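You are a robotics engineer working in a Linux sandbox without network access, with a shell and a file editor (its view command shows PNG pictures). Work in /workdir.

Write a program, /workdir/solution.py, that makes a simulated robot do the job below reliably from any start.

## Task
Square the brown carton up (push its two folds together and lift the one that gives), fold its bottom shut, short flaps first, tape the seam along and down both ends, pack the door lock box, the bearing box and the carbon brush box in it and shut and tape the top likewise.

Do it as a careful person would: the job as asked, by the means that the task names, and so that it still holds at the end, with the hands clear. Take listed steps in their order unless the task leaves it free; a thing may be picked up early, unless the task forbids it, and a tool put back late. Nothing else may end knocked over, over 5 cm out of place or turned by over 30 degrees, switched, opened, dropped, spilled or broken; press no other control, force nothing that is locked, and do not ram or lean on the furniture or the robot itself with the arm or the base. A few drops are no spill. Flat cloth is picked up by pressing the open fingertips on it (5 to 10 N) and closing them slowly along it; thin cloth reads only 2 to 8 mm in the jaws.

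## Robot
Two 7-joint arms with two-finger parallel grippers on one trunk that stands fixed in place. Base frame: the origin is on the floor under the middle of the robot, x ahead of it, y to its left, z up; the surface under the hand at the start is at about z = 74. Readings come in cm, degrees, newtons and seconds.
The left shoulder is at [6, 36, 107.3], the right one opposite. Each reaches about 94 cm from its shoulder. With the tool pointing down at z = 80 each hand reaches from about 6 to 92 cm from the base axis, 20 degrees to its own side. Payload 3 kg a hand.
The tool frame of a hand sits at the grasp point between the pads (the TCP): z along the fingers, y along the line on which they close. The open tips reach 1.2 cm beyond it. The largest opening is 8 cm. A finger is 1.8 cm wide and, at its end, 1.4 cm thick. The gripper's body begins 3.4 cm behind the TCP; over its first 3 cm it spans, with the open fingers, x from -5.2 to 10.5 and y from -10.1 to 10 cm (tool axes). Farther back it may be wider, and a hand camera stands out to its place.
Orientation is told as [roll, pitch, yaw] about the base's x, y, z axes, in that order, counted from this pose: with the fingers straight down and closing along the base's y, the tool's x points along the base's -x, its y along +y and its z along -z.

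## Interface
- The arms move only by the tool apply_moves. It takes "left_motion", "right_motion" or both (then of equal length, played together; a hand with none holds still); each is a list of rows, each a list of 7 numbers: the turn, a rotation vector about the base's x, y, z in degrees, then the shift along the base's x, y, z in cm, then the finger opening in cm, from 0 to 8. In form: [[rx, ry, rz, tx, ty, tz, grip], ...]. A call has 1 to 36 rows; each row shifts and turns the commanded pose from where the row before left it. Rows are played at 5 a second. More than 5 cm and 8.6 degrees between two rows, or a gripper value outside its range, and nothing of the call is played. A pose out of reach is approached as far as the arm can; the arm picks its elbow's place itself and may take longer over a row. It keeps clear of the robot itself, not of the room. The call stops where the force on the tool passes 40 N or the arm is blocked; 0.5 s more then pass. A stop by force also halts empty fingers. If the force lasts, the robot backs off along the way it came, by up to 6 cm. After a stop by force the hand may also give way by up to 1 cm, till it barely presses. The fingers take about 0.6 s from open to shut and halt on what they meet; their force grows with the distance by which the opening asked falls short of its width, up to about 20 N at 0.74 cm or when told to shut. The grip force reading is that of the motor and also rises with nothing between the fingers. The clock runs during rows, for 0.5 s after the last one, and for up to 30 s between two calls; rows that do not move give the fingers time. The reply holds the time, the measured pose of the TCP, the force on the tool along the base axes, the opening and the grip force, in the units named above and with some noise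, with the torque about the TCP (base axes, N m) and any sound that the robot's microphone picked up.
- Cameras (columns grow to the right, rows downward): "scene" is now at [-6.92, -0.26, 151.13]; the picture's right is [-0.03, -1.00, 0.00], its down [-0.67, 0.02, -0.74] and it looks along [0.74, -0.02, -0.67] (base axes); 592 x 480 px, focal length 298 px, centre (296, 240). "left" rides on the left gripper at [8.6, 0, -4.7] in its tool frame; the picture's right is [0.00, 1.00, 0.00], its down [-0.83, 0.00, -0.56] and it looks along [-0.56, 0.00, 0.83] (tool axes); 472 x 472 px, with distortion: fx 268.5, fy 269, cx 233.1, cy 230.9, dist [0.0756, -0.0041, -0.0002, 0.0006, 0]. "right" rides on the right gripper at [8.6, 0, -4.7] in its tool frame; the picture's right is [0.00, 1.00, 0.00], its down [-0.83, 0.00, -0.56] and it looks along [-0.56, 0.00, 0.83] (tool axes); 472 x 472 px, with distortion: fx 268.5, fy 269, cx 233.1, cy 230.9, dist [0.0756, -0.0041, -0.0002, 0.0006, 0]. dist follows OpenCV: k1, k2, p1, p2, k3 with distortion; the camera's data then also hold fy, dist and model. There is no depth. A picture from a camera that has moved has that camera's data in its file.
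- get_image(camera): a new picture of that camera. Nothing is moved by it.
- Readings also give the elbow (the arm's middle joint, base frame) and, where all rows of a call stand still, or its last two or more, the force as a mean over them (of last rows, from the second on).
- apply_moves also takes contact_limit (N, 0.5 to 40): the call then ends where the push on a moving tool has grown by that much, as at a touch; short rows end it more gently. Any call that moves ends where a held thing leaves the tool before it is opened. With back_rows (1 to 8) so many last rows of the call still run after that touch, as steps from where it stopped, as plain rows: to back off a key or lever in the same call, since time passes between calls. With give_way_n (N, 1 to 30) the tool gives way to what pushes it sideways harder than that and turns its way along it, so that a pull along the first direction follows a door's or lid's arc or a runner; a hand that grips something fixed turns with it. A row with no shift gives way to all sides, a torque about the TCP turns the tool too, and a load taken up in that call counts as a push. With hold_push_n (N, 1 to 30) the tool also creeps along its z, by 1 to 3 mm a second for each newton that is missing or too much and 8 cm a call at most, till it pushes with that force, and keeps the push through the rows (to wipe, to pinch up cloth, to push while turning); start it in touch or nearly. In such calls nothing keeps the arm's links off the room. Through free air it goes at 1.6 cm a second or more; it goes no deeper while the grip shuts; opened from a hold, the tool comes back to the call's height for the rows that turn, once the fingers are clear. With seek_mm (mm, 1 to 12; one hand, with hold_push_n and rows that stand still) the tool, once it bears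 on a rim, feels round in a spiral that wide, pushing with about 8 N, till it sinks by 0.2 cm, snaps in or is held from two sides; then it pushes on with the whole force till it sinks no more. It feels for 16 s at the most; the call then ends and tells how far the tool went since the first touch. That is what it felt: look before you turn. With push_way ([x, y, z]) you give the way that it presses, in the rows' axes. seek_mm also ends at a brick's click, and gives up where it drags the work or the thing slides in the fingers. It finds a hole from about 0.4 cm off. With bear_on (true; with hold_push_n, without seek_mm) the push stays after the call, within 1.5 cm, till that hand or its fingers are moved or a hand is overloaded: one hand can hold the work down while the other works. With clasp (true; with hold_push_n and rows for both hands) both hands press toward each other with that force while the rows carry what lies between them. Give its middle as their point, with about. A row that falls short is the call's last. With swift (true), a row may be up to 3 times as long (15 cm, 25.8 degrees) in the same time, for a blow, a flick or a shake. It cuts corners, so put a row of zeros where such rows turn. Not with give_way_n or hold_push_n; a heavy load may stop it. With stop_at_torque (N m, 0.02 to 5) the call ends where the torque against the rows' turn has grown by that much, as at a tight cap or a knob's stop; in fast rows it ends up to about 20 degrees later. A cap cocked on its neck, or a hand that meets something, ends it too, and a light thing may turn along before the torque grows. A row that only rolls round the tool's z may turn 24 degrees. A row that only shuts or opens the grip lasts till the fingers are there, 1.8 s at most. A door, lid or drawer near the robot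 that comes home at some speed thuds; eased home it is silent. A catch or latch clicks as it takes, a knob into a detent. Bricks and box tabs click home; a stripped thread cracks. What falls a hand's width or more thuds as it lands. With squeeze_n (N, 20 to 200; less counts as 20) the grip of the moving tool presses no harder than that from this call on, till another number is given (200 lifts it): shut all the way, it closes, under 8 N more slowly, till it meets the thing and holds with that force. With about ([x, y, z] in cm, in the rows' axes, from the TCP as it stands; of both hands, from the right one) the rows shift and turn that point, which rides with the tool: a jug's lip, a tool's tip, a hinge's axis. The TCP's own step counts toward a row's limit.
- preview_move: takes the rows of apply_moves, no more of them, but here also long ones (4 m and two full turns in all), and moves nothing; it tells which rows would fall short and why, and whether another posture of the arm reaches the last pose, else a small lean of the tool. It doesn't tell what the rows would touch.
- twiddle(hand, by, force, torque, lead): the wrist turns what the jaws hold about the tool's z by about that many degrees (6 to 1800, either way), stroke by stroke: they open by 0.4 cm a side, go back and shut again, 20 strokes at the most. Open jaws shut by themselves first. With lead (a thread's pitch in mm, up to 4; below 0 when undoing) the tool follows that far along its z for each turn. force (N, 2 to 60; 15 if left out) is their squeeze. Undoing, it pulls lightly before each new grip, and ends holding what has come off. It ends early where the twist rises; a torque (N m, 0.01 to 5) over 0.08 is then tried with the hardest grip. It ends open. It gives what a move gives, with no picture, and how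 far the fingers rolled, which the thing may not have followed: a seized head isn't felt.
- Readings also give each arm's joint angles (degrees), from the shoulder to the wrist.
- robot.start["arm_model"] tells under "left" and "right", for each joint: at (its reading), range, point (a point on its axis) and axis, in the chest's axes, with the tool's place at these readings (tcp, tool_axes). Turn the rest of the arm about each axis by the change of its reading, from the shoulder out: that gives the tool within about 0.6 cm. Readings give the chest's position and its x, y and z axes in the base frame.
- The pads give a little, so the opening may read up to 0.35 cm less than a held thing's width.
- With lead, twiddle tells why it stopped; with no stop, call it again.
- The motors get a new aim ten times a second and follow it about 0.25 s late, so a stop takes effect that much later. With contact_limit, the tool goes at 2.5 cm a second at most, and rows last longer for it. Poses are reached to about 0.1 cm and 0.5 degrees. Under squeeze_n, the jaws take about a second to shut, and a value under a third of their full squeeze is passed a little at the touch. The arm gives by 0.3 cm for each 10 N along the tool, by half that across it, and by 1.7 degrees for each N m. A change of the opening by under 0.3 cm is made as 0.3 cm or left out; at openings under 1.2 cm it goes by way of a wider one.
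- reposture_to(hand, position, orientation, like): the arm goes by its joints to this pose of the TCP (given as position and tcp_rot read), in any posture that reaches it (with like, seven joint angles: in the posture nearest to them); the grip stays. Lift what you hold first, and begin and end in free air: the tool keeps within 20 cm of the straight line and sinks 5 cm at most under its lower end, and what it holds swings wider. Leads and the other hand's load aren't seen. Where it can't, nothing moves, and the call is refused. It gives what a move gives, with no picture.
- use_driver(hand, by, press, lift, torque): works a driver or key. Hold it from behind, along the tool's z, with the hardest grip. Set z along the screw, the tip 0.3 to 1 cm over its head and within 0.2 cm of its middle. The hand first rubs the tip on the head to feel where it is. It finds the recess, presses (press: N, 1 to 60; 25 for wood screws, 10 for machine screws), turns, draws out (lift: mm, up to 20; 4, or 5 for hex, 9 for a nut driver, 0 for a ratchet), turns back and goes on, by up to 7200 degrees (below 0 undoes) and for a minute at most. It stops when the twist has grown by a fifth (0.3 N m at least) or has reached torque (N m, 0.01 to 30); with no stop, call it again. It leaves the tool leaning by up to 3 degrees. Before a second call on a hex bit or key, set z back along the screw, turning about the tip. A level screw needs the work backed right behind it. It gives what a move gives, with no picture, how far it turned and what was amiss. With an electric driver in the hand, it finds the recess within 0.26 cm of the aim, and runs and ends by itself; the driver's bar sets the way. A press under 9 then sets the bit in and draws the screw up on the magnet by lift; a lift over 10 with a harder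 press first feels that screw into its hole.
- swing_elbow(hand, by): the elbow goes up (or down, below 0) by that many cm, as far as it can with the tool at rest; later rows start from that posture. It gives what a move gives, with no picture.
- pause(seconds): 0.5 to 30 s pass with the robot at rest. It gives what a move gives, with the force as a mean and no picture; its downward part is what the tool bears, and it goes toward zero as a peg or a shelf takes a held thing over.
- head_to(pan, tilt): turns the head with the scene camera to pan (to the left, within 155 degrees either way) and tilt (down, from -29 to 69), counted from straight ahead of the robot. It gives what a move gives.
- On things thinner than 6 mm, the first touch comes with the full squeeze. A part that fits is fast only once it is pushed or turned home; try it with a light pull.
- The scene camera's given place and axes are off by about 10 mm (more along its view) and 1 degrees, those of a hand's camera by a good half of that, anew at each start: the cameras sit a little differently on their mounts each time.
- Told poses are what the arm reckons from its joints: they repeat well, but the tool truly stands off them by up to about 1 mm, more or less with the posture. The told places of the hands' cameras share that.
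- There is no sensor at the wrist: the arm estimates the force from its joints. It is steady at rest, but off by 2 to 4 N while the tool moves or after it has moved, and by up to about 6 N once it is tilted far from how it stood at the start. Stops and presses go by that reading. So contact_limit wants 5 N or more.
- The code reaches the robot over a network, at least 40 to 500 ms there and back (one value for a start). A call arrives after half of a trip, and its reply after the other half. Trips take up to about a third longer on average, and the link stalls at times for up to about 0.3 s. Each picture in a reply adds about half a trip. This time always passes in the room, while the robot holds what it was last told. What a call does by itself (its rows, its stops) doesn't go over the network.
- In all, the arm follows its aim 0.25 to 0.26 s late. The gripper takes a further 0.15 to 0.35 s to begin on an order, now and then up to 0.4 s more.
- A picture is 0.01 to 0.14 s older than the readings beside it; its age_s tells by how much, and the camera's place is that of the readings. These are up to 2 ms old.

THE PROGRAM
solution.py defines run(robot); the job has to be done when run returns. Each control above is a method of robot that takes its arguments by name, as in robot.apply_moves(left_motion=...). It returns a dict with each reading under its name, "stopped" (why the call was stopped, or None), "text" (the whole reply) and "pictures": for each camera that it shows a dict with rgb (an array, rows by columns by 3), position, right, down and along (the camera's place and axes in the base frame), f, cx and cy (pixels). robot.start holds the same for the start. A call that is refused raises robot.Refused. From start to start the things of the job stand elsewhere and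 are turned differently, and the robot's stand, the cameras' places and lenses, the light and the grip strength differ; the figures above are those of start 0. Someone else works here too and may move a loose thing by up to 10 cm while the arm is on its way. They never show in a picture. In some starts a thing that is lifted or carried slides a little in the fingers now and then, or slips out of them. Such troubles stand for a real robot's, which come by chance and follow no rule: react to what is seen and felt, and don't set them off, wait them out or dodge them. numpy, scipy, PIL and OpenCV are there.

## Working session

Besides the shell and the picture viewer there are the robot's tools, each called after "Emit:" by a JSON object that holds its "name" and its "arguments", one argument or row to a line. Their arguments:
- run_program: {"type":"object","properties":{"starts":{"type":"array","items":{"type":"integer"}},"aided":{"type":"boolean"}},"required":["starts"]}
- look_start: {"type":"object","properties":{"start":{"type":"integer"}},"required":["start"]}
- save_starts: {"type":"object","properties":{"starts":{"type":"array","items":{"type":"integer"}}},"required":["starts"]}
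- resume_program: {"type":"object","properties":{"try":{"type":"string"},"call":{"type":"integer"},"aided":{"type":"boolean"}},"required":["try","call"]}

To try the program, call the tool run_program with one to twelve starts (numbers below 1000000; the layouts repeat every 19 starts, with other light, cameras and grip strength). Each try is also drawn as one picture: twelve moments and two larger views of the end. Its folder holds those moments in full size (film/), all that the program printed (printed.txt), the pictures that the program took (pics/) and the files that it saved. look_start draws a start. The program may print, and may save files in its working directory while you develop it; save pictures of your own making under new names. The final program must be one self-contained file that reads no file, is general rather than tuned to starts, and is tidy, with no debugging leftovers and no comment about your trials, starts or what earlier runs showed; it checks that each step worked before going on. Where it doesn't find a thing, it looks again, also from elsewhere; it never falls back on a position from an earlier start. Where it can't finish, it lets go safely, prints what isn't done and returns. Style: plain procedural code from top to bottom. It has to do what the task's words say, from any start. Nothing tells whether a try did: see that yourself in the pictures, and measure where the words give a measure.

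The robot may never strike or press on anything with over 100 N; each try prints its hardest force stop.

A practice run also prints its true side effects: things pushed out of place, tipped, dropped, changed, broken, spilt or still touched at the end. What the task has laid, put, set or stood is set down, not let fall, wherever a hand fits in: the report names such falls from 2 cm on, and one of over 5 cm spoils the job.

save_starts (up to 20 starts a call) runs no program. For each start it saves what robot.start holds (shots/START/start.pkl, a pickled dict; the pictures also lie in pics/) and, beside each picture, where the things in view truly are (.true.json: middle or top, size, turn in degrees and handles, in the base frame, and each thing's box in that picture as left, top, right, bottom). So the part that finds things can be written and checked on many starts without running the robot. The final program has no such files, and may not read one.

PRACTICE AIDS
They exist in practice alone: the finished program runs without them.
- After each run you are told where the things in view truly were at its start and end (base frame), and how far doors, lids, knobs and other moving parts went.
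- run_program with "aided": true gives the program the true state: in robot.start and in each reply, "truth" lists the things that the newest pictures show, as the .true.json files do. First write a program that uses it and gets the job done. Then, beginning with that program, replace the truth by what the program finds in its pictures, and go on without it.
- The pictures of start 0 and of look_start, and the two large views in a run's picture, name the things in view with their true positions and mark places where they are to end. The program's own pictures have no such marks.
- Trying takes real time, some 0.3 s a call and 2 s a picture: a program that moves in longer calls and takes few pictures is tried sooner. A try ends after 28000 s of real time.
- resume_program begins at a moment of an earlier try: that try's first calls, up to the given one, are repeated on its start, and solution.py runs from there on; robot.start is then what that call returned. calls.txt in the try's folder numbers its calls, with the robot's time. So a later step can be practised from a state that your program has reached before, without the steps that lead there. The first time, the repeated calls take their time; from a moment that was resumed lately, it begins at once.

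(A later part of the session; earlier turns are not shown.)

```bash
cd /workdir; ls runs | tail -15; wc -l dev/p/*.py | head -20; ls runs/074_start140
```

```text
073_start130
073_start131
073_start132
073_start133
073_start135
074_start134
074_start136
074_start137
074_start138
074_start139
074_start140
074_start141
074_start142
074_start143
074_start152
    290 dev/p/a_head.py
    116 dev/p/b_truth.py
    732 dev/p/c_steps.py
     45 dev/p/d_check.py
    227 dev/p/v1.py
    233 dev/p/v1_sift.py
    165 dev/p/v2.py
     43 dev/p/x1.py
     12 dev/p/x2.py
     27 dev/p/x3.py
      9 dev/p/x4.py
     22 dev/p/x5.py
     40 dev/p/z_run.py
   1961 total
calls.txt
debug.txt
film
film.png
log.pkl
pics
printed.txt
solution.py
stages.pkl
```

```bash
cd /workdir; cat dev/p/a_head.py; cat dev/build.py
```

```text
"""Square up a flat carton, tape its bottom, pack three boxes in it and tape its top.

Lengths are in cm and angles in degrees. A pose is (position, rotation matrix, finger opening).
A site is (position on the floor, yaw): a frame with x away from the robot and y to its left.
"""
import cv2
import numpy as np
from scipy.ndimage import map_coordinates
from scipy.optimize import least_squares
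from scipy.spatial.transform import Rotation

X, Y, Z = np.eye(3)
BASE = (np.zeros(3), 0.0)
SIDE = {'left': 1, 'right': -1}
TABLE = 74.0
SAFE = 108.0                                # tool height that clears the carton with its flaps up
REACH = 78.5                                # level distance from a shoulder for an upright tool
WRIST = 22.0                                # from the grasp point back to the wrist
CAMERA = np.array([8.6, 0.0, -4.7])         # hand camera in the tool frame
FINGER_ROW = 305                            # picture row below which the fingers hide things

LONG, SHORT = 10.15, 7.2                    # from the carton's middle to its end and side walls
BOARD, WALL, FLAP = 0.35, 10.1, 7.1         # board thickness, wall height, flap length
BOTTOM_RIM, TOP_RIM = 91.2, 84.25           # height of the long flaps' hinges, bottom up and top up
FLARE = -50.0                               # lean of the top flaps once they are bent out of the way
FLARED = (25.3, 31.2)                       # the carton's size along x and y with those flaps out
ALONG, ACROSS = np.eye(3), np.array([Y, -X, Z]).T   # the carton with its length along x and along y
BOXES = {'door lock box': (9.2, 5.2, 4.0), 'bearing box': (5.2, 5.2, 2.0), 'carbon brush box': (7.5, 4.0, 2.6)}
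HUB = (7.15, 2.7, 79.2)                     # top of the tape roll's hub on the gun's site
ROLLER = np.array([-17.9, -3.5, -1.0])      # the held gun's roller in the tool frame
MID_YAW = 33.0                              # tool yaw in the middle of the wrist's range
GUN_LEAN = 12.0                             # lean of the hand at which the gun's handle rests against it

# Each thing's tint against the table's, and how far it may stray sideways from that.
COLOURS = {'carton': ((0.165, 0.18), 0.4), 'tape gun': ((0.9, -0.02), 0.22), 'door lock box': ((-0.25, -0.42), 0.45),
           'bearing box': ((0.14, 0.85), 0.17), 'carbon brush box': ((0.7, -0.02), 0.22), 'tape': ((0.42, 0.7), 0.25)}

state = {}


class Trouble(Exception):
    """A step did not work."""


class Slipped(Trouble):
    """A held thing left the fingers."""


# ---------------------------------------------------------------- geometry

def cos(angle):
    return np.cos(np.radians(angle))


def sin(angle):
    return np.sin(np.radians(angle))


def unit(vector):
    return np.asarray(vector, float) / np.linalg.norm(vector)


def turn_about(axis, angle):
    return Rotation.from_rotvec(unit(axis) * angle, degrees=True).as_matrix()


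def rotz(angle):
    return np.array([[cos(angle), -sin(angle), 0], [sin(angle), cos(angle), 0], [0, 0, 1]])


def wrap(angle, period=360):
    return (angle + period / 2) % period - period / 2


def axes(z, x):
    """Tool rotation with the fingers along z and the camera's side toward x."""
    z = unit(z)
    x = unit(x - z * (np.asarray(x) @ z))
    return np.column_stack([x, np.cross(z, x), z])


def upright(yaw=0.0, lean=0.0):
    """Fingers down, the camera's side at the back, leaning forward by lean."""
    return rotz(yaw) @ axes([sin(lean), 0, -cos(lean)], -X)


def yaw_of(rotation):
    """A tool's yaw, counted within the range that the wrist turns through."""
    return wrap(np.degrees(np.arctan2(-rotation[0, 1], rotation[1, 1])) - MID_YAW) + MID_YAW


def pose(point, rotation, opening, part=(0, 0, 0)):
    """The pose that brings a part of the tool to a point."""
    return np.asarray(point, float) - rotation @ np.asarray(part, float), rotation, opening


def raised(target, by):
    return target[0] + Z * by, target[1], target[2]


def opened(target, opening):
    return target[0], target[1], opening


def site_at(x, y, yaw):
    return np.array([x, y, 0.0]), float(yaw)


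def point_on(site, point):
    return site[0] + np.asarray(point, float) @ rotz(site[1]).T


def pose_on(site, target):
    return point_on(site, target[0]), rotz(site[1]) @ target[1], target[2]


def between(site, goal, share):
    return site[0] + (goal[0] - site[0]) * share, site[1] + (goal[1] - site[1]) * share


def apart(site, other):
    return np.linalg.norm((site[0] - other[0])[:2])


def stretch(hand, point):
    """Level distance of a point from a hand's shoulder."""
    return np.hypot(point[0] - 6, point[1] - 36 * SIDE[hand])


def bearing(hand, point):
    """Heading of a point from a hand's shoulder."""
    return np.degrees(np.arctan2(point[1] - 36 * SIDE[hand], point[0] - 6))


def gap_to(points, site, size):
    """Least level distance of points from a rectangle, below 0 inside it."""
    over = np.abs((np.atleast_2d(points) - site[0]) @ rotz(site[1]))[:, :2] - np.array(size[:2]) / 2
    return (np.linalg.norm(np.maximum(over, 0), axis=1) + np.minimum(over.max(axis=1), 0)).min()


def footprint(site, size):
    steps = np.linspace(-0.5, 0.5, 5)
    return point_on(site, [[a * size[0], b * size[1], 0] for a in steps for b in steps])


# ---------------------------------------------------------------- moving

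def measured(hand):
    reply = state['reply']
    rotation = Rotation.from_euler('xyz', reply[hand + '_tcp_rot'], degrees=True).as_matrix() @ upright()
    return np.array(reply[hand + '_position'], float), rotation, state[hand][2]


def width(hand):
    return state['reply'][hand + '_gripper_width']


def wait(seconds):
    state['reply'] = state['robot'].pause(seconds=seconds)


def go(left=None, right=None, site=BASE, step=3.5, turn=7.5, **options):
    """Move through lists of poses given on a site. Tells whether a touch ended the move early."""
    paths = {hand: [state[hand]] + [pose_on(site, p) for p in path]
             for hand, path in (('left', left), ('right', right)) if path}
    rows = {hand: [] for hand in paths}
    for i in range(1, len(left or right) + 1):
        legs = {hand: (Rotation.from_matrix(path[i][1] @ path[i - 1][1].T).as_rotvec(degrees=True),
                       path[i][0] - path[i - 1][0], path[i][2]) for hand, path in paths.items()}
        count = max(1, *(int(np.ceil(max(np.linalg.norm(spin) / turn, np.linalg.norm(shift) / step) - 1e-6))
                         for spin, shift, _ in legs.values()))
        for hand, (spin, shift, opening) in legs.items():
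            rows[hand] += [[*map(float, spin / count), *map(float, shift / count), float(opening)]] * count
    stopped, state['heard'] = None, ''
    for first in range(0, max(map(len, rows.values())), 36):
        motions = {hand + '_motion': hand_rows[first:first + 36] for hand, hand_rows in rows.items()}
        state['reply'] = state['robot'].apply_moves(**motions, **options)
        state['heard'] += str(state['reply'].get('heard') or '')
        stopped = state['reply']['stopped']
        if stopped:
            break
    missed = 0
    for hand, path in paths.items():
        state[hand] = path[-1]
        missed = max(missed, np.linalg.norm(measured(hand)[0] - path[-1][0]))
    if stopped or missed > 2.5 or 'hold_push_n' in options:
        for hand in SIDE if stopped else paths:
            state[hand] = measured(hand)
    if stopped and 'left the tool' in stopped:
        raise Slipped('a held thing slipped from the fingers')
    if stopped and 'as much as was asked' not in stopped:
        raise Trouble(stopped)
    if not stopped and missed > 2.5 and 'hold_push_n' not in options:
        raise Trouble('a hand fell %.0f cm short of its aim' % missed)
    return bool(stopped)


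def go_both(pairs, site, **options):
    return go([pair[0] for pair in pairs], [pair[1] for pair in pairs], site, **options)


def at_height(hand, target, height):
    """A pose raised to a height at least, and drawn toward the shoulder if the arm is too short for that."""
    point, rotation, opening = raised(target, max(0, height - target[0][2]))
    wrist = point - WRIST * rotation[:, 2]
    beyond = stretch(hand, wrist) - np.interp(wrist[2], [120, 130, 140], [REACH + 0.5, REACH - 2.5, REACH - 7])
    return point - max(0, beyond) * rotz(bearing(hand, wrist)) @ X, rotation, opening


def travel(left=None, right=None, site=BASE, height=SAFE):
    """Bring hands that are in free air to poses: up to a clear height, across and down."""
    paths = {}
    for hand, target in (('left', left), ('right', right)):
        if target:
            start = state[hand] = measured(hand)
            target = pose_on(site, target)
            high, yaws = at_height(hand, start, height), (yaw_of(start[1]), yaw_of(target[1]))
            unwound = pose(high[0], upright(np.mean(yaws)), high[2]) if np.ptp(yaws) > 170 else high
            paths[hand] = [high, at_height(hand, unwound, height), at_height(hand, target, height), target]
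    go(**paths, step=4.5)


def elbows_up(*hands, allowed=60):
    """Keep the arms in the posture that leaves their wrists the most room."""
    for hand in hands:
        position, orientation, joints = (list(state['reply'][hand + key]) for key in ('_position', '_tcp_rot', '_joint angles'))
        if abs(joints[2]) > allowed:
            posture = [wrap(joints[0] + joints[2]), -10, 0, 120, 0, 60, joints[6]]
            try:
                state['reply'] = state['robot'].reposture_to(hand=hand, position=position, orientation=orientation, like=posture)
            except state['robot'].Refused:
                state['reply'] = state['robot'].swing_elbow(hand=hand, by=25)
            print('   elbow', hand, joints, state['reply'][hand + '_joint angles'], state['reply'][hand + '_elbow'], state['reply']['time'])
            state[hand] = measured(hand)


def rest_pose(hand):
    return pose([44, 40 * SIDE[hand] - 5, SAFE], upright(), 8)


def grip(hand, opening, squeeze=200):
    go(**{hand: [opened(state[hand], opening)] * 3}, squeeze_n=squeeze)


def set_down(hand, target):
    """Lower a held thing until it bears on something or the hand is at a pose, and let it go."""
    go(**{hand: [target]}, step=0.4, contact_limit=8 if hand == 'left' else 12)
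    let_go(hand)


def let_go(hand, rise=12):
    free = opened(state[hand], min(8, max(5, width(hand) + 1.8)))
    go(**{hand: [free] * 4 + [raised(free, rise)]}, step=2.5)


def back_off():
    """After a trouble: set down what is held and draw both hands back and up."""
    for hand in SIDE:
        try:
            point, rotation, opening = state[hand] = measured(hand)
            if opening == 0 and width(hand) > 0.15:
                set_down(hand, raised(state[hand], TABLE + 1.7 - point[2] if width(hand) > 1.5 else 0))
            elif point[2] < SAFE - 8:
                clear = pose(point - 4 * rotation[:, 2] + Z, rotation, opening)
                go(**{hand: [clear, raised(clear, 8)]}, step=2)
        except Trouble as trouble:
            print(trouble)


def attempt(action, *arguments):
    """Tells whether an action went through. If not, the hands back off."""
    try:
        action(*arguments)
        return True
    except Trouble as trouble:
        print(trouble)
        back_off()
        return False


def gaze(target, heading, distance, lean=0.0, opening=8):
    """The pose from which a hand's camera has a target clear of the fingers in its picture."""
    rotation = upright(heading, lean)
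    return pose(target, rotation, opening, CAMERA + distance * np.array([-sin(24), 0, cos(24)]))


def gaze_from_shoulder(hand, target, distance, aside):
    """A gaze turned aside from the line from the shoulder, leaning forward as much as the reach asks."""
    views = [gaze(target, bearing(hand, target) + aside, distance, lean) for lean in range(0, 41, 5)]
    return next((view for view in views if stretch(hand, view[0] - WRIST * view[1][:, 2]) < REACH - 6), views[-1])
# build.py MODE [stop=N] [from=RUNDIR:STAGE]
import sys,pickle,glob
rd=lambda n:open('/workdir/dev/p/'+n).read()
mode=sys.argv[1]; o=dict(a.split('=') for a in sys.argv[2:])
def loadall(p):
    out=[]
    with open(p,'rb') as f:
        while True:
            try: out.append(pickle.load(f))
            except EOFError: return out
res=None
if 'from' in o:
    d,n=o['from'].split(':'); d=sorted(glob.glob('/workdir/runs/'+d+'*'),key=len)[0]
    st=[s for s in loadall(d+'/stages.pkl') if s[0]==int(n)][-1]
    res=pickle.dumps(st); print('resume',d[9:],'call',st[1])
tail=rd('z_run.py')%(res,int(o.get('stop',99)))
if mode=='truth': s=rd('a_head.py')+rd('b_truth.py')%open('/workdir/dev/edges.pkl','rb').read()+rd('c_steps.py')+tail
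elif mode=='check': s=rd('a_head.py')+rd('v1.py')+rd('v2.py')+rd('c_steps.py')+rd('d_check.py')+tail
else:
    import re
    s=rd('a_head.py')+rd('v1.py')+rd('v2.py')+rd('c_steps.py')
    s=''.join(l for l in s.splitlines(True) if not re.match(r"\s*(note\(|print\('(touch'|tape'|  seat|   elbow))",l))
if 'x' in o: s+=rd(o['x'])
compile(s,'solution.py','exec'); open('/workdir/solution.py','w').write(s)
```

```bash
cd /workdir; cat dev/p/c_steps.py | sed -n 1,380p
```

```text
# ---------------------------------------------------------------- the boxes

def lift(hand, name, held, strict):
    """Lift a gripped thing a little and tell whether it is held, if strict just as it was gripped. If not, it is let go."""
    state['as gripped'] = held_pixels(hand, name)
    try:
        go(**{hand: [raised(held, 4.5)]}, step=1)
        if not (has_slid(hand, name) and strict):
            return True
        print('the %s slid in the fingers' % name)
        set_down(hand, held)
    except Slipped:
        print('the %s slipped from the fingers' % name)
        let_go(hand)
    return False


def box_grips(box, obstacles):
    """Upright grips on a box, the best first."""
    site, size = box
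    grips = []
    for quarter in range(4):
        length, across = (size[0], size[1]) if quarter % 2 == 0 else (size[1], size[0])
        yaw = wrap(site[1] + 90 * quarter)
        if across > 6 or not -125 <= yaw <= 85:
            continue
        for shift in (0, -0.2 * length, 0.2 * length):
            for opening in (min(8, across + 2.6), across + 1.2):
                point = point_on((site[0], yaw), [shift, 0, max(TABLE + 1.7, TABLE + size[2] - 1.2)])
                fingers = point_on((point, yaw), [[x, side * (opening / 2 + y), 0]
                                                  for x in (-0.9, 0.9) for y in (0, 1, 2) for side in (-1, 1)])
                room = min([1.0] + [gap_to(fingers, *other) for other in obstacles])
                cost = abs(yaw + 20) / 400 + abs(shift) / 8 - opening / 6 - room
                if stretch('left', point) <= REACH:
                    grips.append((cost, pose(point, upright(yaw), opening)))
    return [target for _, target in sorted(grips, key=lambda pair: pair[0])]


def end_grips(box, obstacles):
    """Leaning grips on one end of a long box; once the tool is upright, the other end hangs low."""
    site, size = box
    grips = []
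    for opening in (size[1] + 2.4, size[1] + 1.4):
        for yaw in (wrap(site[1]), wrap(site[1] + 180)):
            point = point_on((site[0], yaw), [size[0] / 2 - 1.6, 0, TABLE + size[2] - 0.6])
            rotation = upright(yaw, -22)
            fingers = point_on((point, yaw), [[x, side * (opening / 2 + y), 0]
                                              for x in (-1, 2) for y in (0, 2) for side in (-1, 1)])
            clear = all(gap_to(fingers, *other) > 0.2 for other in obstacles)
            if size[0] > 9 and clear and -135 <= yaw <= 96 and stretch('left', point - WRIST * rotation[:, 2]) <= REACH - 2:
                grips.append(pose(point, rotation, opening))
    return grips


def others(name):
    return [thing for other, thing in state['on table'].items() if other != name]


def slide(hand, press, site, goal):
    """Press the fingertips on a light thing at a pose on its site and slide it to another site."""
    go(**{hand: [raised(press, 1.0)]}, site=site, step=2)
    go(**{hand: [raised(press, -0.6)]}, site=site, step=0.2, contact_limit=6)
    press = raised(press, state[hand][0][2] - press[0][2])
    go(**{hand: [pose_on(between(site, goal, share), press) for share in np.linspace(0, 1, 9)]},
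       step=1.2, turn=3, hold_push_n=7, push_way=[0, 0, -1])
    go(**{hand: [raised(state[hand], 5)]}, step=2)


def draw_box(name, heading, far):
    """Reach out to a box along a heading and draw it back that far, where there is room."""
    def room(goal):
        corners = footprint((goal[0], site[1]), size)
        return on_table(corners, 1), min([2.0] + [gap_to(corners, *other) for other in others(name)])

    site, size = state['on table'][name]
    start = (site[0], heading)
    goal = max(((site[0] - rotz(heading + aside) @ X * far / cos(aside), heading) for aside in (0, -25, 25, -45, 45)), key=room)
    press = pose([0, 0, TABLE + size[2]], upright(0, 30), 1.0, (0.9, 0, 1.2))
    travel(left=raised(press, 4), site=goal, height=95)
    go(left=[raised(press, 4)], site=start, step=2)
    slide('left', press, start, goal)
    state['on table'][name] = ((goal[0], site[1]), size)


def take_box(name, *kinds):
    """Take a box by the first kind of grip that it offers, and lift it a little. Gives the grip."""
    for tries in range(10):
        site, size = find_box(name)
        grips = [target for grips_of in kinds for target in grips_of((site, size), others(name))]
        if 'carton' not in state['on table'] and gap_to(site[0], state['carton'], FLARED) < 9:
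            wrists = {heading: site[0] - 11 * rotz(heading) @ X for heading in (-90, -75, -60)}
            heading = next((heading for heading in wrists if stretch('left', wrists[heading]) < REACH - 1), -45)
            attempt(draw_box, name, heading, (state['carton'][0][1] + 28 - site[0][1]) / sin(-heading))
            continue
        if not grips:
            draw_box(name, bearing('left', site[0]), max(2, stretch('left', site[0]) - REACH + 3))
            continue
        target = grips[0]
        travel(left=raised(target, 8), height=88)
        if not still_at('left', name, box_shape(size), site):
            continue
        go(left=[raised(target, 3)])
        if go(left=[target], step=0.5, contact_limit=12):
            go(left=[raised(target, 8)])
            continue
        grip('left', 0)
        if min(abs(width('left') - side) for side in size[:2]) > 0.7:
            go(left=[target] * 3 + [raised(target, 8)])
        elif lift('left', name, opened(target, 0), tries < 4):
            return opened(target, 0)
    raise Trouble('the %s could not be gripped' % name)


def lost_box(name):
    """It is to be looked for under the hand."""
    print('the %s slipped from the fingers' % name)
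    site, size = state['on table'][name]
    state['on table'][name] = (site_at(*state['left'][0][:2], site[1]), size)
    let_go('left')


def out_of_the_way(site, size):
    corners = footprint(site, size)
    local = (corners - state['spot'][0]) @ rotz(state['spot'][1])
    return local[:, 1].min() >= 29 or local[:, 0].min() >= 23


def parking_site(name):
    """A free place near the table's front edge, beside the room that the hands need at the carton."""
    size = state['on table'][name][1]
    best = None
    for x in np.arange(-8, 24, 1.0):
        for y in np.arange(31, 48, 1.0):
            for yaw in (0, 90):
                site = (point_on(state['spot'], [x, y, 0]), state['spot'][1] + yaw)
                corners = footprint(site, size)
                if stretch('left', site[0]) > REACH - 2 or not out_of_the_way(site, size) or not on_table(corners, 1.5):
                    continue
                room = min([4.2] + [gap_to(corners, *other) for other in others(name)])
                cost = x + 0.2 * y + yaw / 90 - 20 * room - 30 * bool(end_grips((site, size), others(name)))
                if room > 0.8 and (best is None or cost < best[0]):
                    best = cost, site
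    if best is None:
        raise Trouble('there is no room to put the %s aside' % name)
    return best[1]


def put_aside(name):
    for _ in range(4):
        goal = parking_site(name)
        held = take_box(name, box_grips)
        site, size = state['on table'][name]
        swing = wrap(goal[1] - site[1] + yaw_of(held[1]) + 30, 180) - yaw_of(held[1]) - 30
        local = (held[0] - site[0], held[1], 0)
        way = [pose_on(between((site[0], 0), (goal[0], swing), share), local) for share in np.linspace(0, 1, 4)]
        try:
            go(left=[raised(point, 4.7) for point in way], step=3)
            if width('left') < 1:
                raise Slipped()
            set_down('left', raised(way[-1], -0.1))
            state['on table'][name] = (goal, size)
            return
        except Slipped:
            lost_box(name)
    raise Trouble('the %s could not be put aside' % name)


def make_room():
    names = sorted(BOXES, key=lambda name: -state['on table'][name][0][0][1])
    names.sort(key=lambda name: stretch('left', state['on table'][name][0][0]) > REACH - 0.5)
    for name in names:
        if not out_of_the_way(*state['on table'][name]):
            put_aside(name)
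    travel(left=rest_pose('left'), height=95)


def lower_into_carton(name, held):
    """Set the held box on the pile in the middle, or beside it where the pile would get too high."""
    site, size = state['on table'][name]
    by_its_end, hanging = held[1][2, 2] > -0.99, held[0][2] - TABLE
    ahead = 2.4 if by_its_end else 0.9 - (held[0] - site[0]) @ held[1][:, 0]
    # It is carried low until it is well away from the table's edges.
    go(left=[pose([state['edge'] + 13, state['carton'][0][1] + 31, held[0][2] + 4.7], held[1], 0)], step=3)
    for aside, lowest in ((0, 80.35 if by_its_end else 80.45), (5.4, 81.2), (-5.4, 81.2)):
        target = pose([ahead, aside, lowest], upright(), 0)
        travel(left=raised(target, 3.5 + hanging), site=state['carton'], height=(94 if by_its_end else 91.5) + hanging)
        if width('left') < 1:
            raise Slipped()
        go(left=[target], site=state['carton'], step=0.3, contact_limit=8)
        if by_its_end or state['left'][0][2] - hanging + size[2] < TOP_RIM:
            break
    let_go('left', 96.5 - state['left'][0][2])


def pack(name):
    for _ in range(4):
        held = take_box(name, end_grips, box_grips)
        try:
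            lower_into_carton(name, held)
        except Slipped:
            lost_box(name)
            travel(left=pose([1, 0, 96.5], upright(), 8), site=state['carton'], height=97)
        if box_is_packed(name, state['carton']):
            del state['on table'][name]
            return
    raise Trouble('the %s is not in the carton' % name)


# ---------------------------------------------------------------- squaring the carton up

def bring_flat_carton():
    """Slide the flat carton to the working spot. Its site lies under the middle of its lower wall."""
    middle = np.array([0, -7.0, 0])
    for _ in range(6):
        flat = find_flat()
        if np.abs(flat[0] - state['spot'][0]).max() < 2 and abs(flat[1] - state['spot'][1]) < 7:
            return flat
        start = (point_on(flat, middle), flat[1])
        goal = (point_on(state['spot'], middle), state['spot'][1])
        press = pose([-1, 0, TABLE + 1.0], upright(), 8, (0, 0, 1.2))
        travel(right=raised(press, 5), site=start, height=95)
        slide('right', press, start, goal)
        state['carton'] = state['spot']
    raise Trouble('the flat carton could not be brought into reach')


def open_flat_carton(flat):
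    # Squeeze the two folds together; the right one gives and is led up along its arc.
    rotation = axes([0, -sin(4), -cos(4)], Y)

    def squeeze(inward, fold, height):
        return (pose([0, 10 - inward, TABLE + 0.3], rotation, 0, (-0.9, 0, 1.2)),
                pose([0, -fold + inward, TABLE + height], rotation, 0, (0.9, 0, 1.2)))

    def arc(angle, inward):
        return squeeze(inward, 10 + 14 * cos(angle), 14 * sin(angle) - 0.3)

    wide = squeeze(-1.5, 24, 0.2)
    travel(raised(wide[0], 6), raised(wide[1], 6), flat, height=95)
    if not still_at('left', 'carton', flat_shape(), flat, 0.2):
        raise Trouble('the flat carton has moved')
    go_both([wide], flat, step=1.2)
    go_both([squeeze(0, 24, 0.2)], flat, step=0.4)
    go_both([squeeze(0.2 * i, 24, 0.2 + 0.15 * i) for i in range(1, 9) for _ in range(2)], flat)
    note('squeezed')
    go_both([arc(*step) for step in ((10, 0.9), (15, 0.6), (20, 0.45), (30, 0.35), (40, 0.3), (50, 0.3))], flat, step=0.5)
    note('lifted')
    go(right=[arc(angle, 0)[1] for angle in (40, 30, 20)] + [squeeze(0, 26, 4)[1]], site=flat, step=1)
    go_both([squeeze(-2, 24, 4), (raised(squeeze(-3, 24, 4)[0], 14), raised(squeeze(-3, 24, 4)[1], 10))], flat)
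    note('released')

    # With the left hand as a stop, the right one rolls the walls on and past square, since they spring back.
    def stop(y, height=0.3):
        return pose([0, y, TABLE + height], axes([0, -cos(40), -sin(40)], Z), 0, (-0.9, 0, 1.2))

    def roll(angle, lift, back=0.0):
        fold = 10 + 14 * cos(angle) + BOARD * sin(angle)
        point = [0, -fold + 5.4 - back, TABLE + 0.7 + 14 * sin(angle) + lift]
        return pose(point, axes([0, sin(20), -cos(20)], -X), 4.5, (0, 2.25, 1.2))

    go([pose_on(BASE, (raised(stop(13), 14)[0], upright(), 0)), stop(13, 10)],
       [raised(roll(20, 0, 3), 10), raised(roll(20, 0, 3), 6)], flat)
    go([stop(12.3), stop(10.8)], [roll(20, 0.4, 2.5), roll(20, 0.2, 1.2)], flat, step=1)
    go(right=[roll(20, 0.2)] + [roll(angle, np.interp(angle, [60, 70, 80], [0.1, -0.1, -0.5])) for angle in range(30, 81, 10)]
       + [roll(83, -1.4)], site=flat, step=0.7)
    note('80')
    go(left=[stop(14, 3), stop(22, 22)], site=flat)
    note('alone')
    go(right=[roll(90, -1.4), roll(100, -1.3)], site=flat, step=0.7)
    note('100')
    go(right=[roll(110, -1.0), roll(120, -0.7), roll(128, -0.5), roll(134, -0.5)], site=flat, step=0.7)
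    note('over')
    go(right=[roll(angle, -0.3) for angle in (130, 120, 110, 100, 90)] + [roll(90, 3, 1.5), roll(90, 8, 3)], site=flat, step=0.9)


# ---------------------------------------------------------------- turning the carton

def clasp(point, half, roll):
    """Both hands on the walls that face sideways, that far from a point and rolled about the line between them."""
    up = turn_about(Y, roll) @ Z
    return [pose(point + side * half * Y, axes(-side * cos(25) * Y - sin(25) * up, up), 6, (0.9, 0, 1.2))
            for side in (1, -1)]


def tip_over(site, half, point, roll, ahead, beyond, height):
    """Take the carton between both hands at a point and tip it away from the robot by a quarter turn.

    It is set down that far ahead of the working spot, with the hands that far beyond its middle and at that height.
    """
    point, half = np.array(point, float), half + BOARD / 2
    goal = (point_on(state['spot'], X * (ahead + beyond)), state['spot'][1])
    tight = half - 0.5
    travel(*clasp(point + Z * 10, half + 3.5, roll), site)
    go_both([clasp(point, half + 2.5, roll), clasp(point, half + 0.8, roll)], site, step=2.5)
    go_both([clasp(point, tight, roll)], site, step=0.3)
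    note('clasped')
    go_both([clasp(point * [1, 1, 0] + Z * 92, tight, roll)], site, step=1.5)
    go_both([[pose_on(between(site, goal, share), hand)
              for hand in clasp(point * [1 - share, 1, 0] + Z * 92, tight, roll + 90 * share)]
             for share in np.linspace(0, 1, 19)[1:]], BASE, turn=5.5)
    state['carton'] = (point_on(state['spot'], X * ahead), state['spot'][1])
    go_both([clasp(Z * (height + 1), tight, roll + 90)], goal, step=1.5)
    go_both([clasp(Z * height, tight, roll + 90), clasp(Z * height, half + 0.8, roll + 90)], goal, step=0.4)
    go_both([clasp(Z * height, half + 2.5, roll + 90), clasp(Z * (height + 10), half + 3.5, roll + 90),
             clasp(Z * SAFE - X * 5, half + 7, -45)], goal)


def centre(site, rim):
    """Take the carton between both hands and slide it back to the working spot."""
    def at(gap, up=0.0):
        return clasp(Z * (rim - 3.5 + up), SHORT + BOARD / 2 + gap, 0)

    travel(*at(3.5, 10), site)
    go_both([at(2.5), at(0.8)], site, step=2.5)
    go_both([at(-0.5)], site, step=0.3)
    go_both([[pose_on(between(site, state['spot'], share), hand) for hand in at(-0.5)] for share in (0.5, 1)],
            BASE, step=0.6, turn=2)
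    go_both([at(2.5), at(3.5, 10)], state['spot'], step=1.5)
    state['carton'] = state['spot']


def spin(site, half, rim, flare, spot):
    """Pinch the near flap and turn the carton on the table until that flap is on the right."""
    def pinch(opening, back=0.0, angle=0.4 * flare):
        along = turn_about(Y, 0.4 * flare) @ Z
        point = -X * half + Z * rim + turn_about(Y, angle) @ Z * 5.5
        return pose(point + along * back, axes(-along, -Y), opening)

    goal = (spot[0], spot[1] + 90)
    travel(rest_pose('left'), pose_on(site, pinch(5, 7, flare)))
    go(right=[pinch(5, 0, flare), pinch(5)], site=site, step=1.5)
    grip('right', 0)
    if width('right') < 0.1:
        go(right=[pinch(5)] * 3 + [pinch(5, 7)], site=site)
        raise Trouble('the flap was not caught')
    go(right=[raised(pose_on(between(site, goal, share), pinch(0)), 0.1) for share in np.linspace(0, 1, 19)[1:]], turn=5)
    go(right=[pinch(5)] * 3 + [pinch(5, 7)], site=goal)
    state['carton'] = spot


# ---------------------------------------------------------------- the flaps

def on_flaps(half, hinge, angle, radius, lean, up=0.0, gap=0.9):
    """Each hand with its inner finger at the flap on its side, which leans inward by angle."""
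    poses = []
    for side in (1, -1):
        out = Y * side
        along, face = Z * cos(angle) - out * sin(angle), out * cos(angle) + Z * sin(angle)
        point = out * half + Z * (hinge + up) + along * radius + face * gap
        poses.append(pose(point, axes(-Z * cos(lean) - out * sin(lean), -X), 8, (0, -side * 4.7, 0.5)))
    return poses


def raise_flaps(site, half, hinge):
    """Reach under the two flared flaps at the sides and bend them in until they spring back to upright."""
    def at(angle, radius=4.3, up=0.0):
        return clasp(Z * (hinge + radius * cos(angle) + up), half + 0.2 - radius * sin(angle), 0)

    travel(*at(-85, 9, 10), site)
    go_both([at(-85, 9), at(-75, 6)], site, step=2)
    go_both([at(angle) for angle in range(-65, 46, 10)], site, step=1)
    note('raised')
    go_both([at(20), at(-10), at(-40, 6), at(-40, 6, 10)], site, step=1.5)


def fold_short_flaps(site, rim):
    """Fold them far into the carton, so that they spring back to level."""
    def at(angle, up=0.0):
        radius = np.interp(angle, [-50, 0, 90, 170], [6.5, 4, 3, 3.2])
        return on_flaps(LONG, rim - BOARD, angle, radius, np.interp(angle, [-50, 0, 100, 160], [35, 20, 20, 0]), up)

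    travel(*at(-30, 8), site)
    go_both([at(-30)], site, step=2)
    go_both([at(angle) for angle in range(-20, 171, 10)], site, step=1)
    note('short in')
    go_both([at(angle) for angle in range(160, 70, -10)] + [at(60, 12)], site, step=1.5)
```

```bash
cd /workdir; cat dev/p/c_steps.py | sed -n 381,740p
```

```text
def fold_long_flaps(site, rim):
    """Crease them level; they spring back half way."""
    def at(angle, up=0.0):
        return on_flaps(SHORT, rim, angle, np.interp(angle, [-50, 0, 90], [6.5, 5, 3.5]), 35, up)

    travel(*at(-30, 9), site)
    go_both([at(-30)], site, step=2)
    go_both([at(angle) for angle in [*range(-20, 81, 10), 88]], site, step=1)
    note('long in')
    go_both([at(60), at(30), at(0), at(0, 10)], site, step=1.5)


def bend_flaps_out(site, half, hinge):
    def at(angle, up=0.0, gap=-0.9):
        return on_flaps(half, hinge, angle, 4.8, 20, up, gap)

    travel(*at(12, 9, -1.2), site)
    go_both([at(12, 0, -1.2)], site, step=2)
    go_both([at(angle) for angle in range(0, -101, -10)], site, step=1.2)
    go_both([at(-80), at(-60), at(-40), at(-25), at(-25, 9)], site, step=1.5)


def straddle(rim, height):
    """The left hand over the near end of the seam, one fingertip on each long flap."""
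    return pose([-6.5, 0, rim + 0.2 + height], upright(0, 40), 7, (0.9, 0, 1.2))


# ---------------------------------------------------------------- the tape

def gun_grip(gun, back=0.0):
    """The grip on the gun's handle, that far behind the roll."""
    return pose_on(gun, pose([-back, 0, TABLE + 1.9], upright(0, GUN_LEAN - 1), 5))


def grip_gun(target):
    go(right=[raised(target, 3)])
    if not go(right=[target], step=0.5, contact_limit=12):
        grip('right', 0)
        wait(0.5)
        if 1.8 < width('right') < 2.7:
            return True
    let_go('right')
    return False


def drag_gun(gun, goal):
    """Slide the gun over the table by the end of its handle."""
    travel(right=raised(gun_grip(gun, 9), 9), height=92)
    if grip_gun(gun_grip(gun, 9)):
        go(right=[opened(gun_grip(between(gun, goal, share), 9), 0) for share in (0.25, 0.5, 0.75, 1)], step=0.8, turn=3)
        let_go('right')
        state['gun'] = goal


def push_gun(roll, goal):
    """Press on the roll of a lying gun and slide it to a point."""
    heading, far = bearing('right', roll), stretch('right', roll) - REACH
    point = [-np.clip(far - 8, 0, 4), 0, TABLE + 5.8]
    press = pose(point, upright(0, np.interp(far, [-4, 8], [10, 45])), 1.0, (0.9, 0, 1.2))
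    travel(right=raised(press, 6), site=(roll, heading), height=98)
    slide('right', press, (roll, heading), (goal, heading))
    state['gun'] = (state['gun'][0] + goal - roll, state['gun'][1])


def tip_gun(roll, yaw, goal):
    """Take a gun that stands on its roll by that roll, carry it to a point and tip it over there, hub up."""
    rotation = upright(wrap(yaw + 12, 180) - 12, 20)
    top = pose(roll + Z * (TABLE + 9.3), rotation, 8)
    tipped = pose(goal + Z * (TABLE + 9), turn_about(rotz(yaw) @ X, 40) @ rotation, 0)
    travel(right=raised(top, 12), height=100)
    go(right=[top], step=0.5, contact_limit=12)
    grip('right', 0)
    note('pinched', 'scene')
    if width('right') > 4:
        state['gun'] = goal, yaw
        go(right=[pose(point + Z * (TABLE + 11), rotation, 0) for point in (roll, goal)] + [raised(tipped, 1)], step=1.5, turn=4)
        go(right=[tipped], step=0.3, contact_limit=12)
        note('tipped', 'scene')
    grip('right', 8)
    back_off()
    note('toppled', 'scene')
    travel(right=rest_pose('right'))
    elbows_up('right', allowed=25)


def lay_gun(gun, hub_up, goal):
    """Let the gun hang by the end of its handle, swing it forward and lay it at a point with the hub up."""
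    def lowered(angle):
        point = goal + [18.5 - 28 * cos(angle), 0, TABLE + 2.1 + 28 * sin(angle)]
        return pose(point, turn_about(Y, -angle) @ upright(last), 0)

    yaws = [(yaw_of(upright(gun[1] + half)), half if hub_up else 180 - half) for half in (0, 180)]
    first, last = min(yaws, key=lambda pair: np.abs(np.subtract(pair, MID_YAW)).max())
    end = pose(point_on(gun, [-9.5, 0, TABLE + 2.1]), upright(first), 6)
    travel(right=raised(end, 9), height=92)
    if grip_gun(end):
        state['gun'] = goal, 0.0
        top = np.array([state['spot'][0][0] + 2, goal[1] + 4, TABLE + 33])
        grip('right', 0, 22)
        go(right=[pose(top, upright(first), 0)], step=1.2)
        note('hanging', 'scene')
        grip('right', 0)
        go(right=[pose(top, upright(yaw), 0) for yaw in np.linspace(first, last, 4)], turn=5)
        note('turned', 'scene')
        go(right=[raised(lowered(50), 9), lowered(50)], step=1.5, turn=4)
        note('swung', 'scene')
        go(right=[lowered(angle) for angle in range(40, -1, -10)], step=1, turn=3)
        note('laid', 'scene')
        let_go('right')
        travel(right=rest_pose('right'))
        elbows_up('right', allowed=25)


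def take_gun():
    """Grip the gun just behind its roll and lift it a little. Gives the grip."""
    for tries in range(8):
        gun, hub_up = find_gun()
        target = gun_grip(gun)
        wrist = target[0] - WRIST * target[1][:, 2]
        far = stretch('right', wrist) - (REACH - 1)
        if not hub_up:
            raise Trouble('the tape gun lies upside down')
        if far > 0:
            state.setdefault('gun home', gun)
            drag_gun(gun, (gun[0] - unit([wrist[0] - 6, wrist[1] + 36, 0]) * (far + 2), gun[1]))
            continue
        travel(right=raised(target, 9), height=92)
        if still_at('right', 'tape gun', gun_shape(), gun) and grip_gun(target):
            state.setdefault('gun home', gun)
            if lift('right', 'tape gun', opened(target, 0), tries < 5):
                return opened(target, 0)
    raise Trouble('the tape gun could not be gripped')


def return_gun():
    """Bring the gun back to its place, however it lies."""
    home = state.setdefault('gun home', state['gun'])
    clearing = np.array([max(72, state['edge'] + 12.7), -49, 0])
    for _ in range(10):
        try:
            gun, hub_up = find_gun()
        except Trouble as trouble:
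            print(trouble)
            (roll, yaw), standing = find_roll()
            if standing:
                attempt(tip_gun, roll, yaw, clearing)
            else:
                attempt(push_gun, roll, clearing)
            continue
        end, askew = point_on(gun, [-9.5, 0, 0]), abs(gun[1] - home[1])
        if hub_up and apart(gun, home) < 2 and askew < 10:
            return
        if stretch('right', end) > REACH + 1.5 or end[1] > state['carton'][0][1] - 19:
            roll = point_on(gun, [HUB[0], HUB[1] if hub_up else -1, 0])
            attempt(push_gun, roll, clearing + roll - gun[0])
        elif hub_up and askew < 50:
            attempt(drag_gun, gun, home)
        else:
            attempt(lay_gun, gun, hub_up, home[0])
    raise Trouble('the tape gun is not back in its place')


def tape_seam(site, rim, pressing):
    """Lay one strip up the far end, along the seam and down the near end, and cut it."""
    def at(x, z, slope, y=0.0):
        point, rotation, _ = pose([x, y, rim + 0.2 + z], axes(Y, [-cos(slope), 0, sin(slope)]), 0, roller)
        return point, rotation @ upright().T @ upright(0, GUN_LEAN), 0

    def beside(height, y=5.8):
        return pose([-1, y, rim + 0.2 + height], axes([0, -cos(42), -sin(42)], Y), 8, (0.9, 0, 1.2))

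    roller = ROLLER.copy()
    go(left=[pressing], step=0.6)
    go(right=[at(6, 6, 60, -25)], site=site)
    go(right=[at(12, 4, 80, -12), at(12.5, 3.5, 84)], site=site, step=3)
    if has_slid('right', 'tape gun'):
        raise Trouble('the tape gun slid in the fingers')
    for depth in (10.2, 9.5):
        go(right=[at(12.5, -4.8, 86)], site=site, step=2.5)
        go(right=[at(depth, -4.8, 86), at(depth, -3.3, 86)], site=site, step=0.5)
        if 'rip' in state['heard']:
            break
    else:
        raise Trouble('the tape did not stick')
    note('far wall')
    go(right=[at(depth - 0.3, -1.2, 83), at(10.3, 0.3, 80), at(10.3, 2.4, 78), at(9.8, 2.4, 78)], site=site, step=0.5, turn=2)
    go(right=[at(9.8, -1.5, 78)], site=site, step=0.15, contact_limit=7)
    above = state['right'][0][2] - at(9.8, 0, 78)[0][2]
    print('touch', above)
    roller[0] -= np.clip(above, 0.9, 1.6) - 0.95
    go(left=[pressing], step=0.6)
    go(right=[at(9.8, 0.5, 78), at(7, 0.5, 70), at(3, 0.5, 65)], site=site, step=0.5, turn=2)
    note('third')

    go(left=[straddle(rim, 2), pose([-14, 4, rim + 4], upright(0, 32), 7), pose([-15, 17, rim + 7], upright(-20, 12), 8),
             pose([-6, 22, rim + 9], upright(-75, 25), 8), beside(6, 11), beside(2)], site=site)
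    go(left=[beside(-1.0)], site=site, step=0.5)
    note('beside')
    go(right=[at(0, 0.5, 60), at(-6, 0.5, 54), at(-10.3, 0.5, 48), at(-11.5, 0.4, 44), at(-12.4, -0.2, 34), at(-12.4, -1.6, 22)],
       site=site, step=0.7, turn=3)
    note('corner')
    go(right=[at(-10.7, -1.6, 22)], site=site, step=0.5)
    note('in')
    go(right=[at(-10.4, -4.5, 22)], site=site, step=0.5)
    note('near wall')
    go(right=[at(-10.7, -4.5, slope) for slope in range(22, 41, 3)], site=site)
    for slope in range(43, 68, 3):
        go(right=[at(-10.7, -4.5, slope)], site=site)
        if 'snap' in state['heard']:
            break
    note('cut')
    go(right=[at(-15, -4.5, 45)], site=site, step=1)
    go(right=[at(-15, 3, 45, -22)], site=site)
    go(left=[beside(3), beside(10, 14)], site=site)


def hold_shut(rim):
    """Press both long flaps level with the left hand. Gives the carton's site."""
    for _ in range(4):
        site = state['carton']
        travel(left=straddle(rim, 9), site=site)
        go(left=[straddle(rim, -1.0)], site=site, step=0.6)
        try:
            find_carton((rim, 90, 90, ALONG), hands=['right'], least=0.5)
            if apart(state['carton'], site) < 1:
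                return state['carton']
        except Trouble as trouble:
            print(trouble)
        go(left=[straddle(rim, 9)], site=site)
        find_carton((rim, 88, 38, ALONG), (rim, 90, 90, ALONG))
    raise Trouble('the flaps could not be held shut')


def use_gun(rim):
    """Hold the flaps shut, fetch the gun, tape the seam and set the gun down again."""
    site = hold_shut(rim)
    pressing = state['left']
    held = take_gun()
    drawn_back = pose([min(held[0][0], site[0][0] + 2), held[0][1], TABLE + 9], held[1], 0)
    try:
        go(right=[drawn_back], step=2.5)
        tape_seam(site, rim, pressing)
    except Slipped:
        state['gun'] = site_at(max(state['right'][0][0], site[0][0]), state['right'][0][1], 0)
        raise
    except Trouble as trouble:
        print(trouble)
        point, rotation, _ = raised(state['right'], 10)
        go(right=[(point, rotation, 0), (point - 22 * Y, rotation, 0)], step=2)
        go(left=[raised(state['left'], 10)])
        travel(left=rest_pose('left'))
    go(right=[drawn_back, raised(held, 4.5)], step=3)
    set_down('right', held)


def tape_shut(rim):
    for _ in range(5):
        if apart(state['carton'], state['spot']) > 2 or abs(state['carton'][1]) > 6:
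            reshape(state['form'], centre, rim)
        if not attempt(use_gun, rim):
            travel(left=rest_pose('left'))
            return_gun()
        if tape_holds(rim):
            return
    raise Trouble('the tape does not hold')


# ---------------------------------------------------------------- the job

def reshape(form, action, *arguments):
    """Work on the carton until it is seen to have a new form."""
    for _ in range(3):
        attempt(action, state['carton'], *arguments)
        if find_carton(form, state['form']) is form:
            return
    raise Trouble('the carton does not take the shape that it should')


def square_up():
    for _ in range(4):
        flat = bring_flat_carton()
        try:
            open_flat_carton(flat)
            find_carton((BOTTOM_RIM, 0, 0, turn_about(Y, -90) @ ACROSS))
            del state['on table']['carton']
            return
        except Trouble as trouble:
            print(trouble)
            back_off()
    raise Trouble('the carton could not be squared up')


def stand_up():
    reshape((BOTTOM_RIM, 0, 0, ACROSS), tip_over, LONG, [0, 0, 84], -50, 0, 2.6, 86.15)


def fold_shut(rim, flare):
    if flare:
        reshape((rim, 8, flare, ACROSS), raise_flaps, LONG, rim - BOARD)
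    reshape((rim, 88, flare, ACROSS), fold_short_flaps, rim)
    reshape((rim, 88, flare, ALONG), spin, SHORT, rim, flare, state['spot'])
    if flare:
        reshape((rim, 88, 0, ALONG), raise_flaps, SHORT, rim)
    reshape((rim, 88, 38, ALONG), fold_long_flaps, rim)


def turn_over():
    reshape((TOP_RIM, 0, 0, turn_about(Y, -90)), tip_over, SHORT, [0, 0, 86.1], -60, 2, 0, 84.3)
    reshape((TOP_RIM, 0, 0, ALONG), tip_over, SHORT, [-1, 0, 85.6], -70, 0, 1.3, 80.3)


def open_out():
    near = X * (state['edge'] + 9 - state['spot'][0][0])
    spots = [(state['spot'][0] + shift, 0.0) for shift in [*np.linspace(0 * X, near, 4), *np.linspace(near + Y, near + 6 * Y, 6)]]
    spot = next((spot for spot in spots if stretch('left', spot[0] + 2.4 * X) <= REACH), spots[-1])
    reshape((TOP_RIM, 0, FLARE, ALONG), bend_flaps_out, SHORT, TOP_RIM)
    reshape((TOP_RIM, 0, FLARE, ACROSS), spin, LONG, TOP_RIM - BOARD, 0, spot)
    reshape((TOP_RIM, FLARE, FLARE, ACROSS), bend_flaps_out, LONG, TOP_RIM - BOARD)


def pack_boxes():
    travel(right=rest_pose('right'))
    for name in BOXES:
        pack(name)
    find_carton(state['form'])


STEPS = (('look over the table', survey, ()),
         ('make room', make_room, ()),
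         ('square the carton up', square_up, ()),
         ('stand it bottom up', stand_up, ()),
         ('fold the bottom shut', fold_shut, (BOTTOM_RIM, 0)),
         ('tape the bottom', tape_shut, (BOTTOM_RIM,)),
         ('turn the carton over', turn_over, ()),
         ('bend the top flaps out', open_out, ()),
         ('pack the boxes', pack_boxes, ()),
         ('fold the top shut', fold_shut, (TOP_RIM, FLARE)),
         ('tape the top', tape_shut, (TOP_RIM,)),
         ('put the gun back', return_gun, ()))


def run(robot):
    state.update(robot=robot, reply=robot.start, left=(None, None, 8), right=(None, None, 8))
    state.update(left=measured('left'), right=measured('right'))
    for number, (_, step, arguments) in enumerate(STEPS):
        try:
            step(*arguments)
        except (Trouble, robot.Refused) as trouble:
            print('Stopped: %s. Not done: %s.' % (trouble, ', '.join(name for name, _, _ in STEPS[number:])))
            back_off()
            return
    travel(rest_pose('left'), rest_pose('right'))
```

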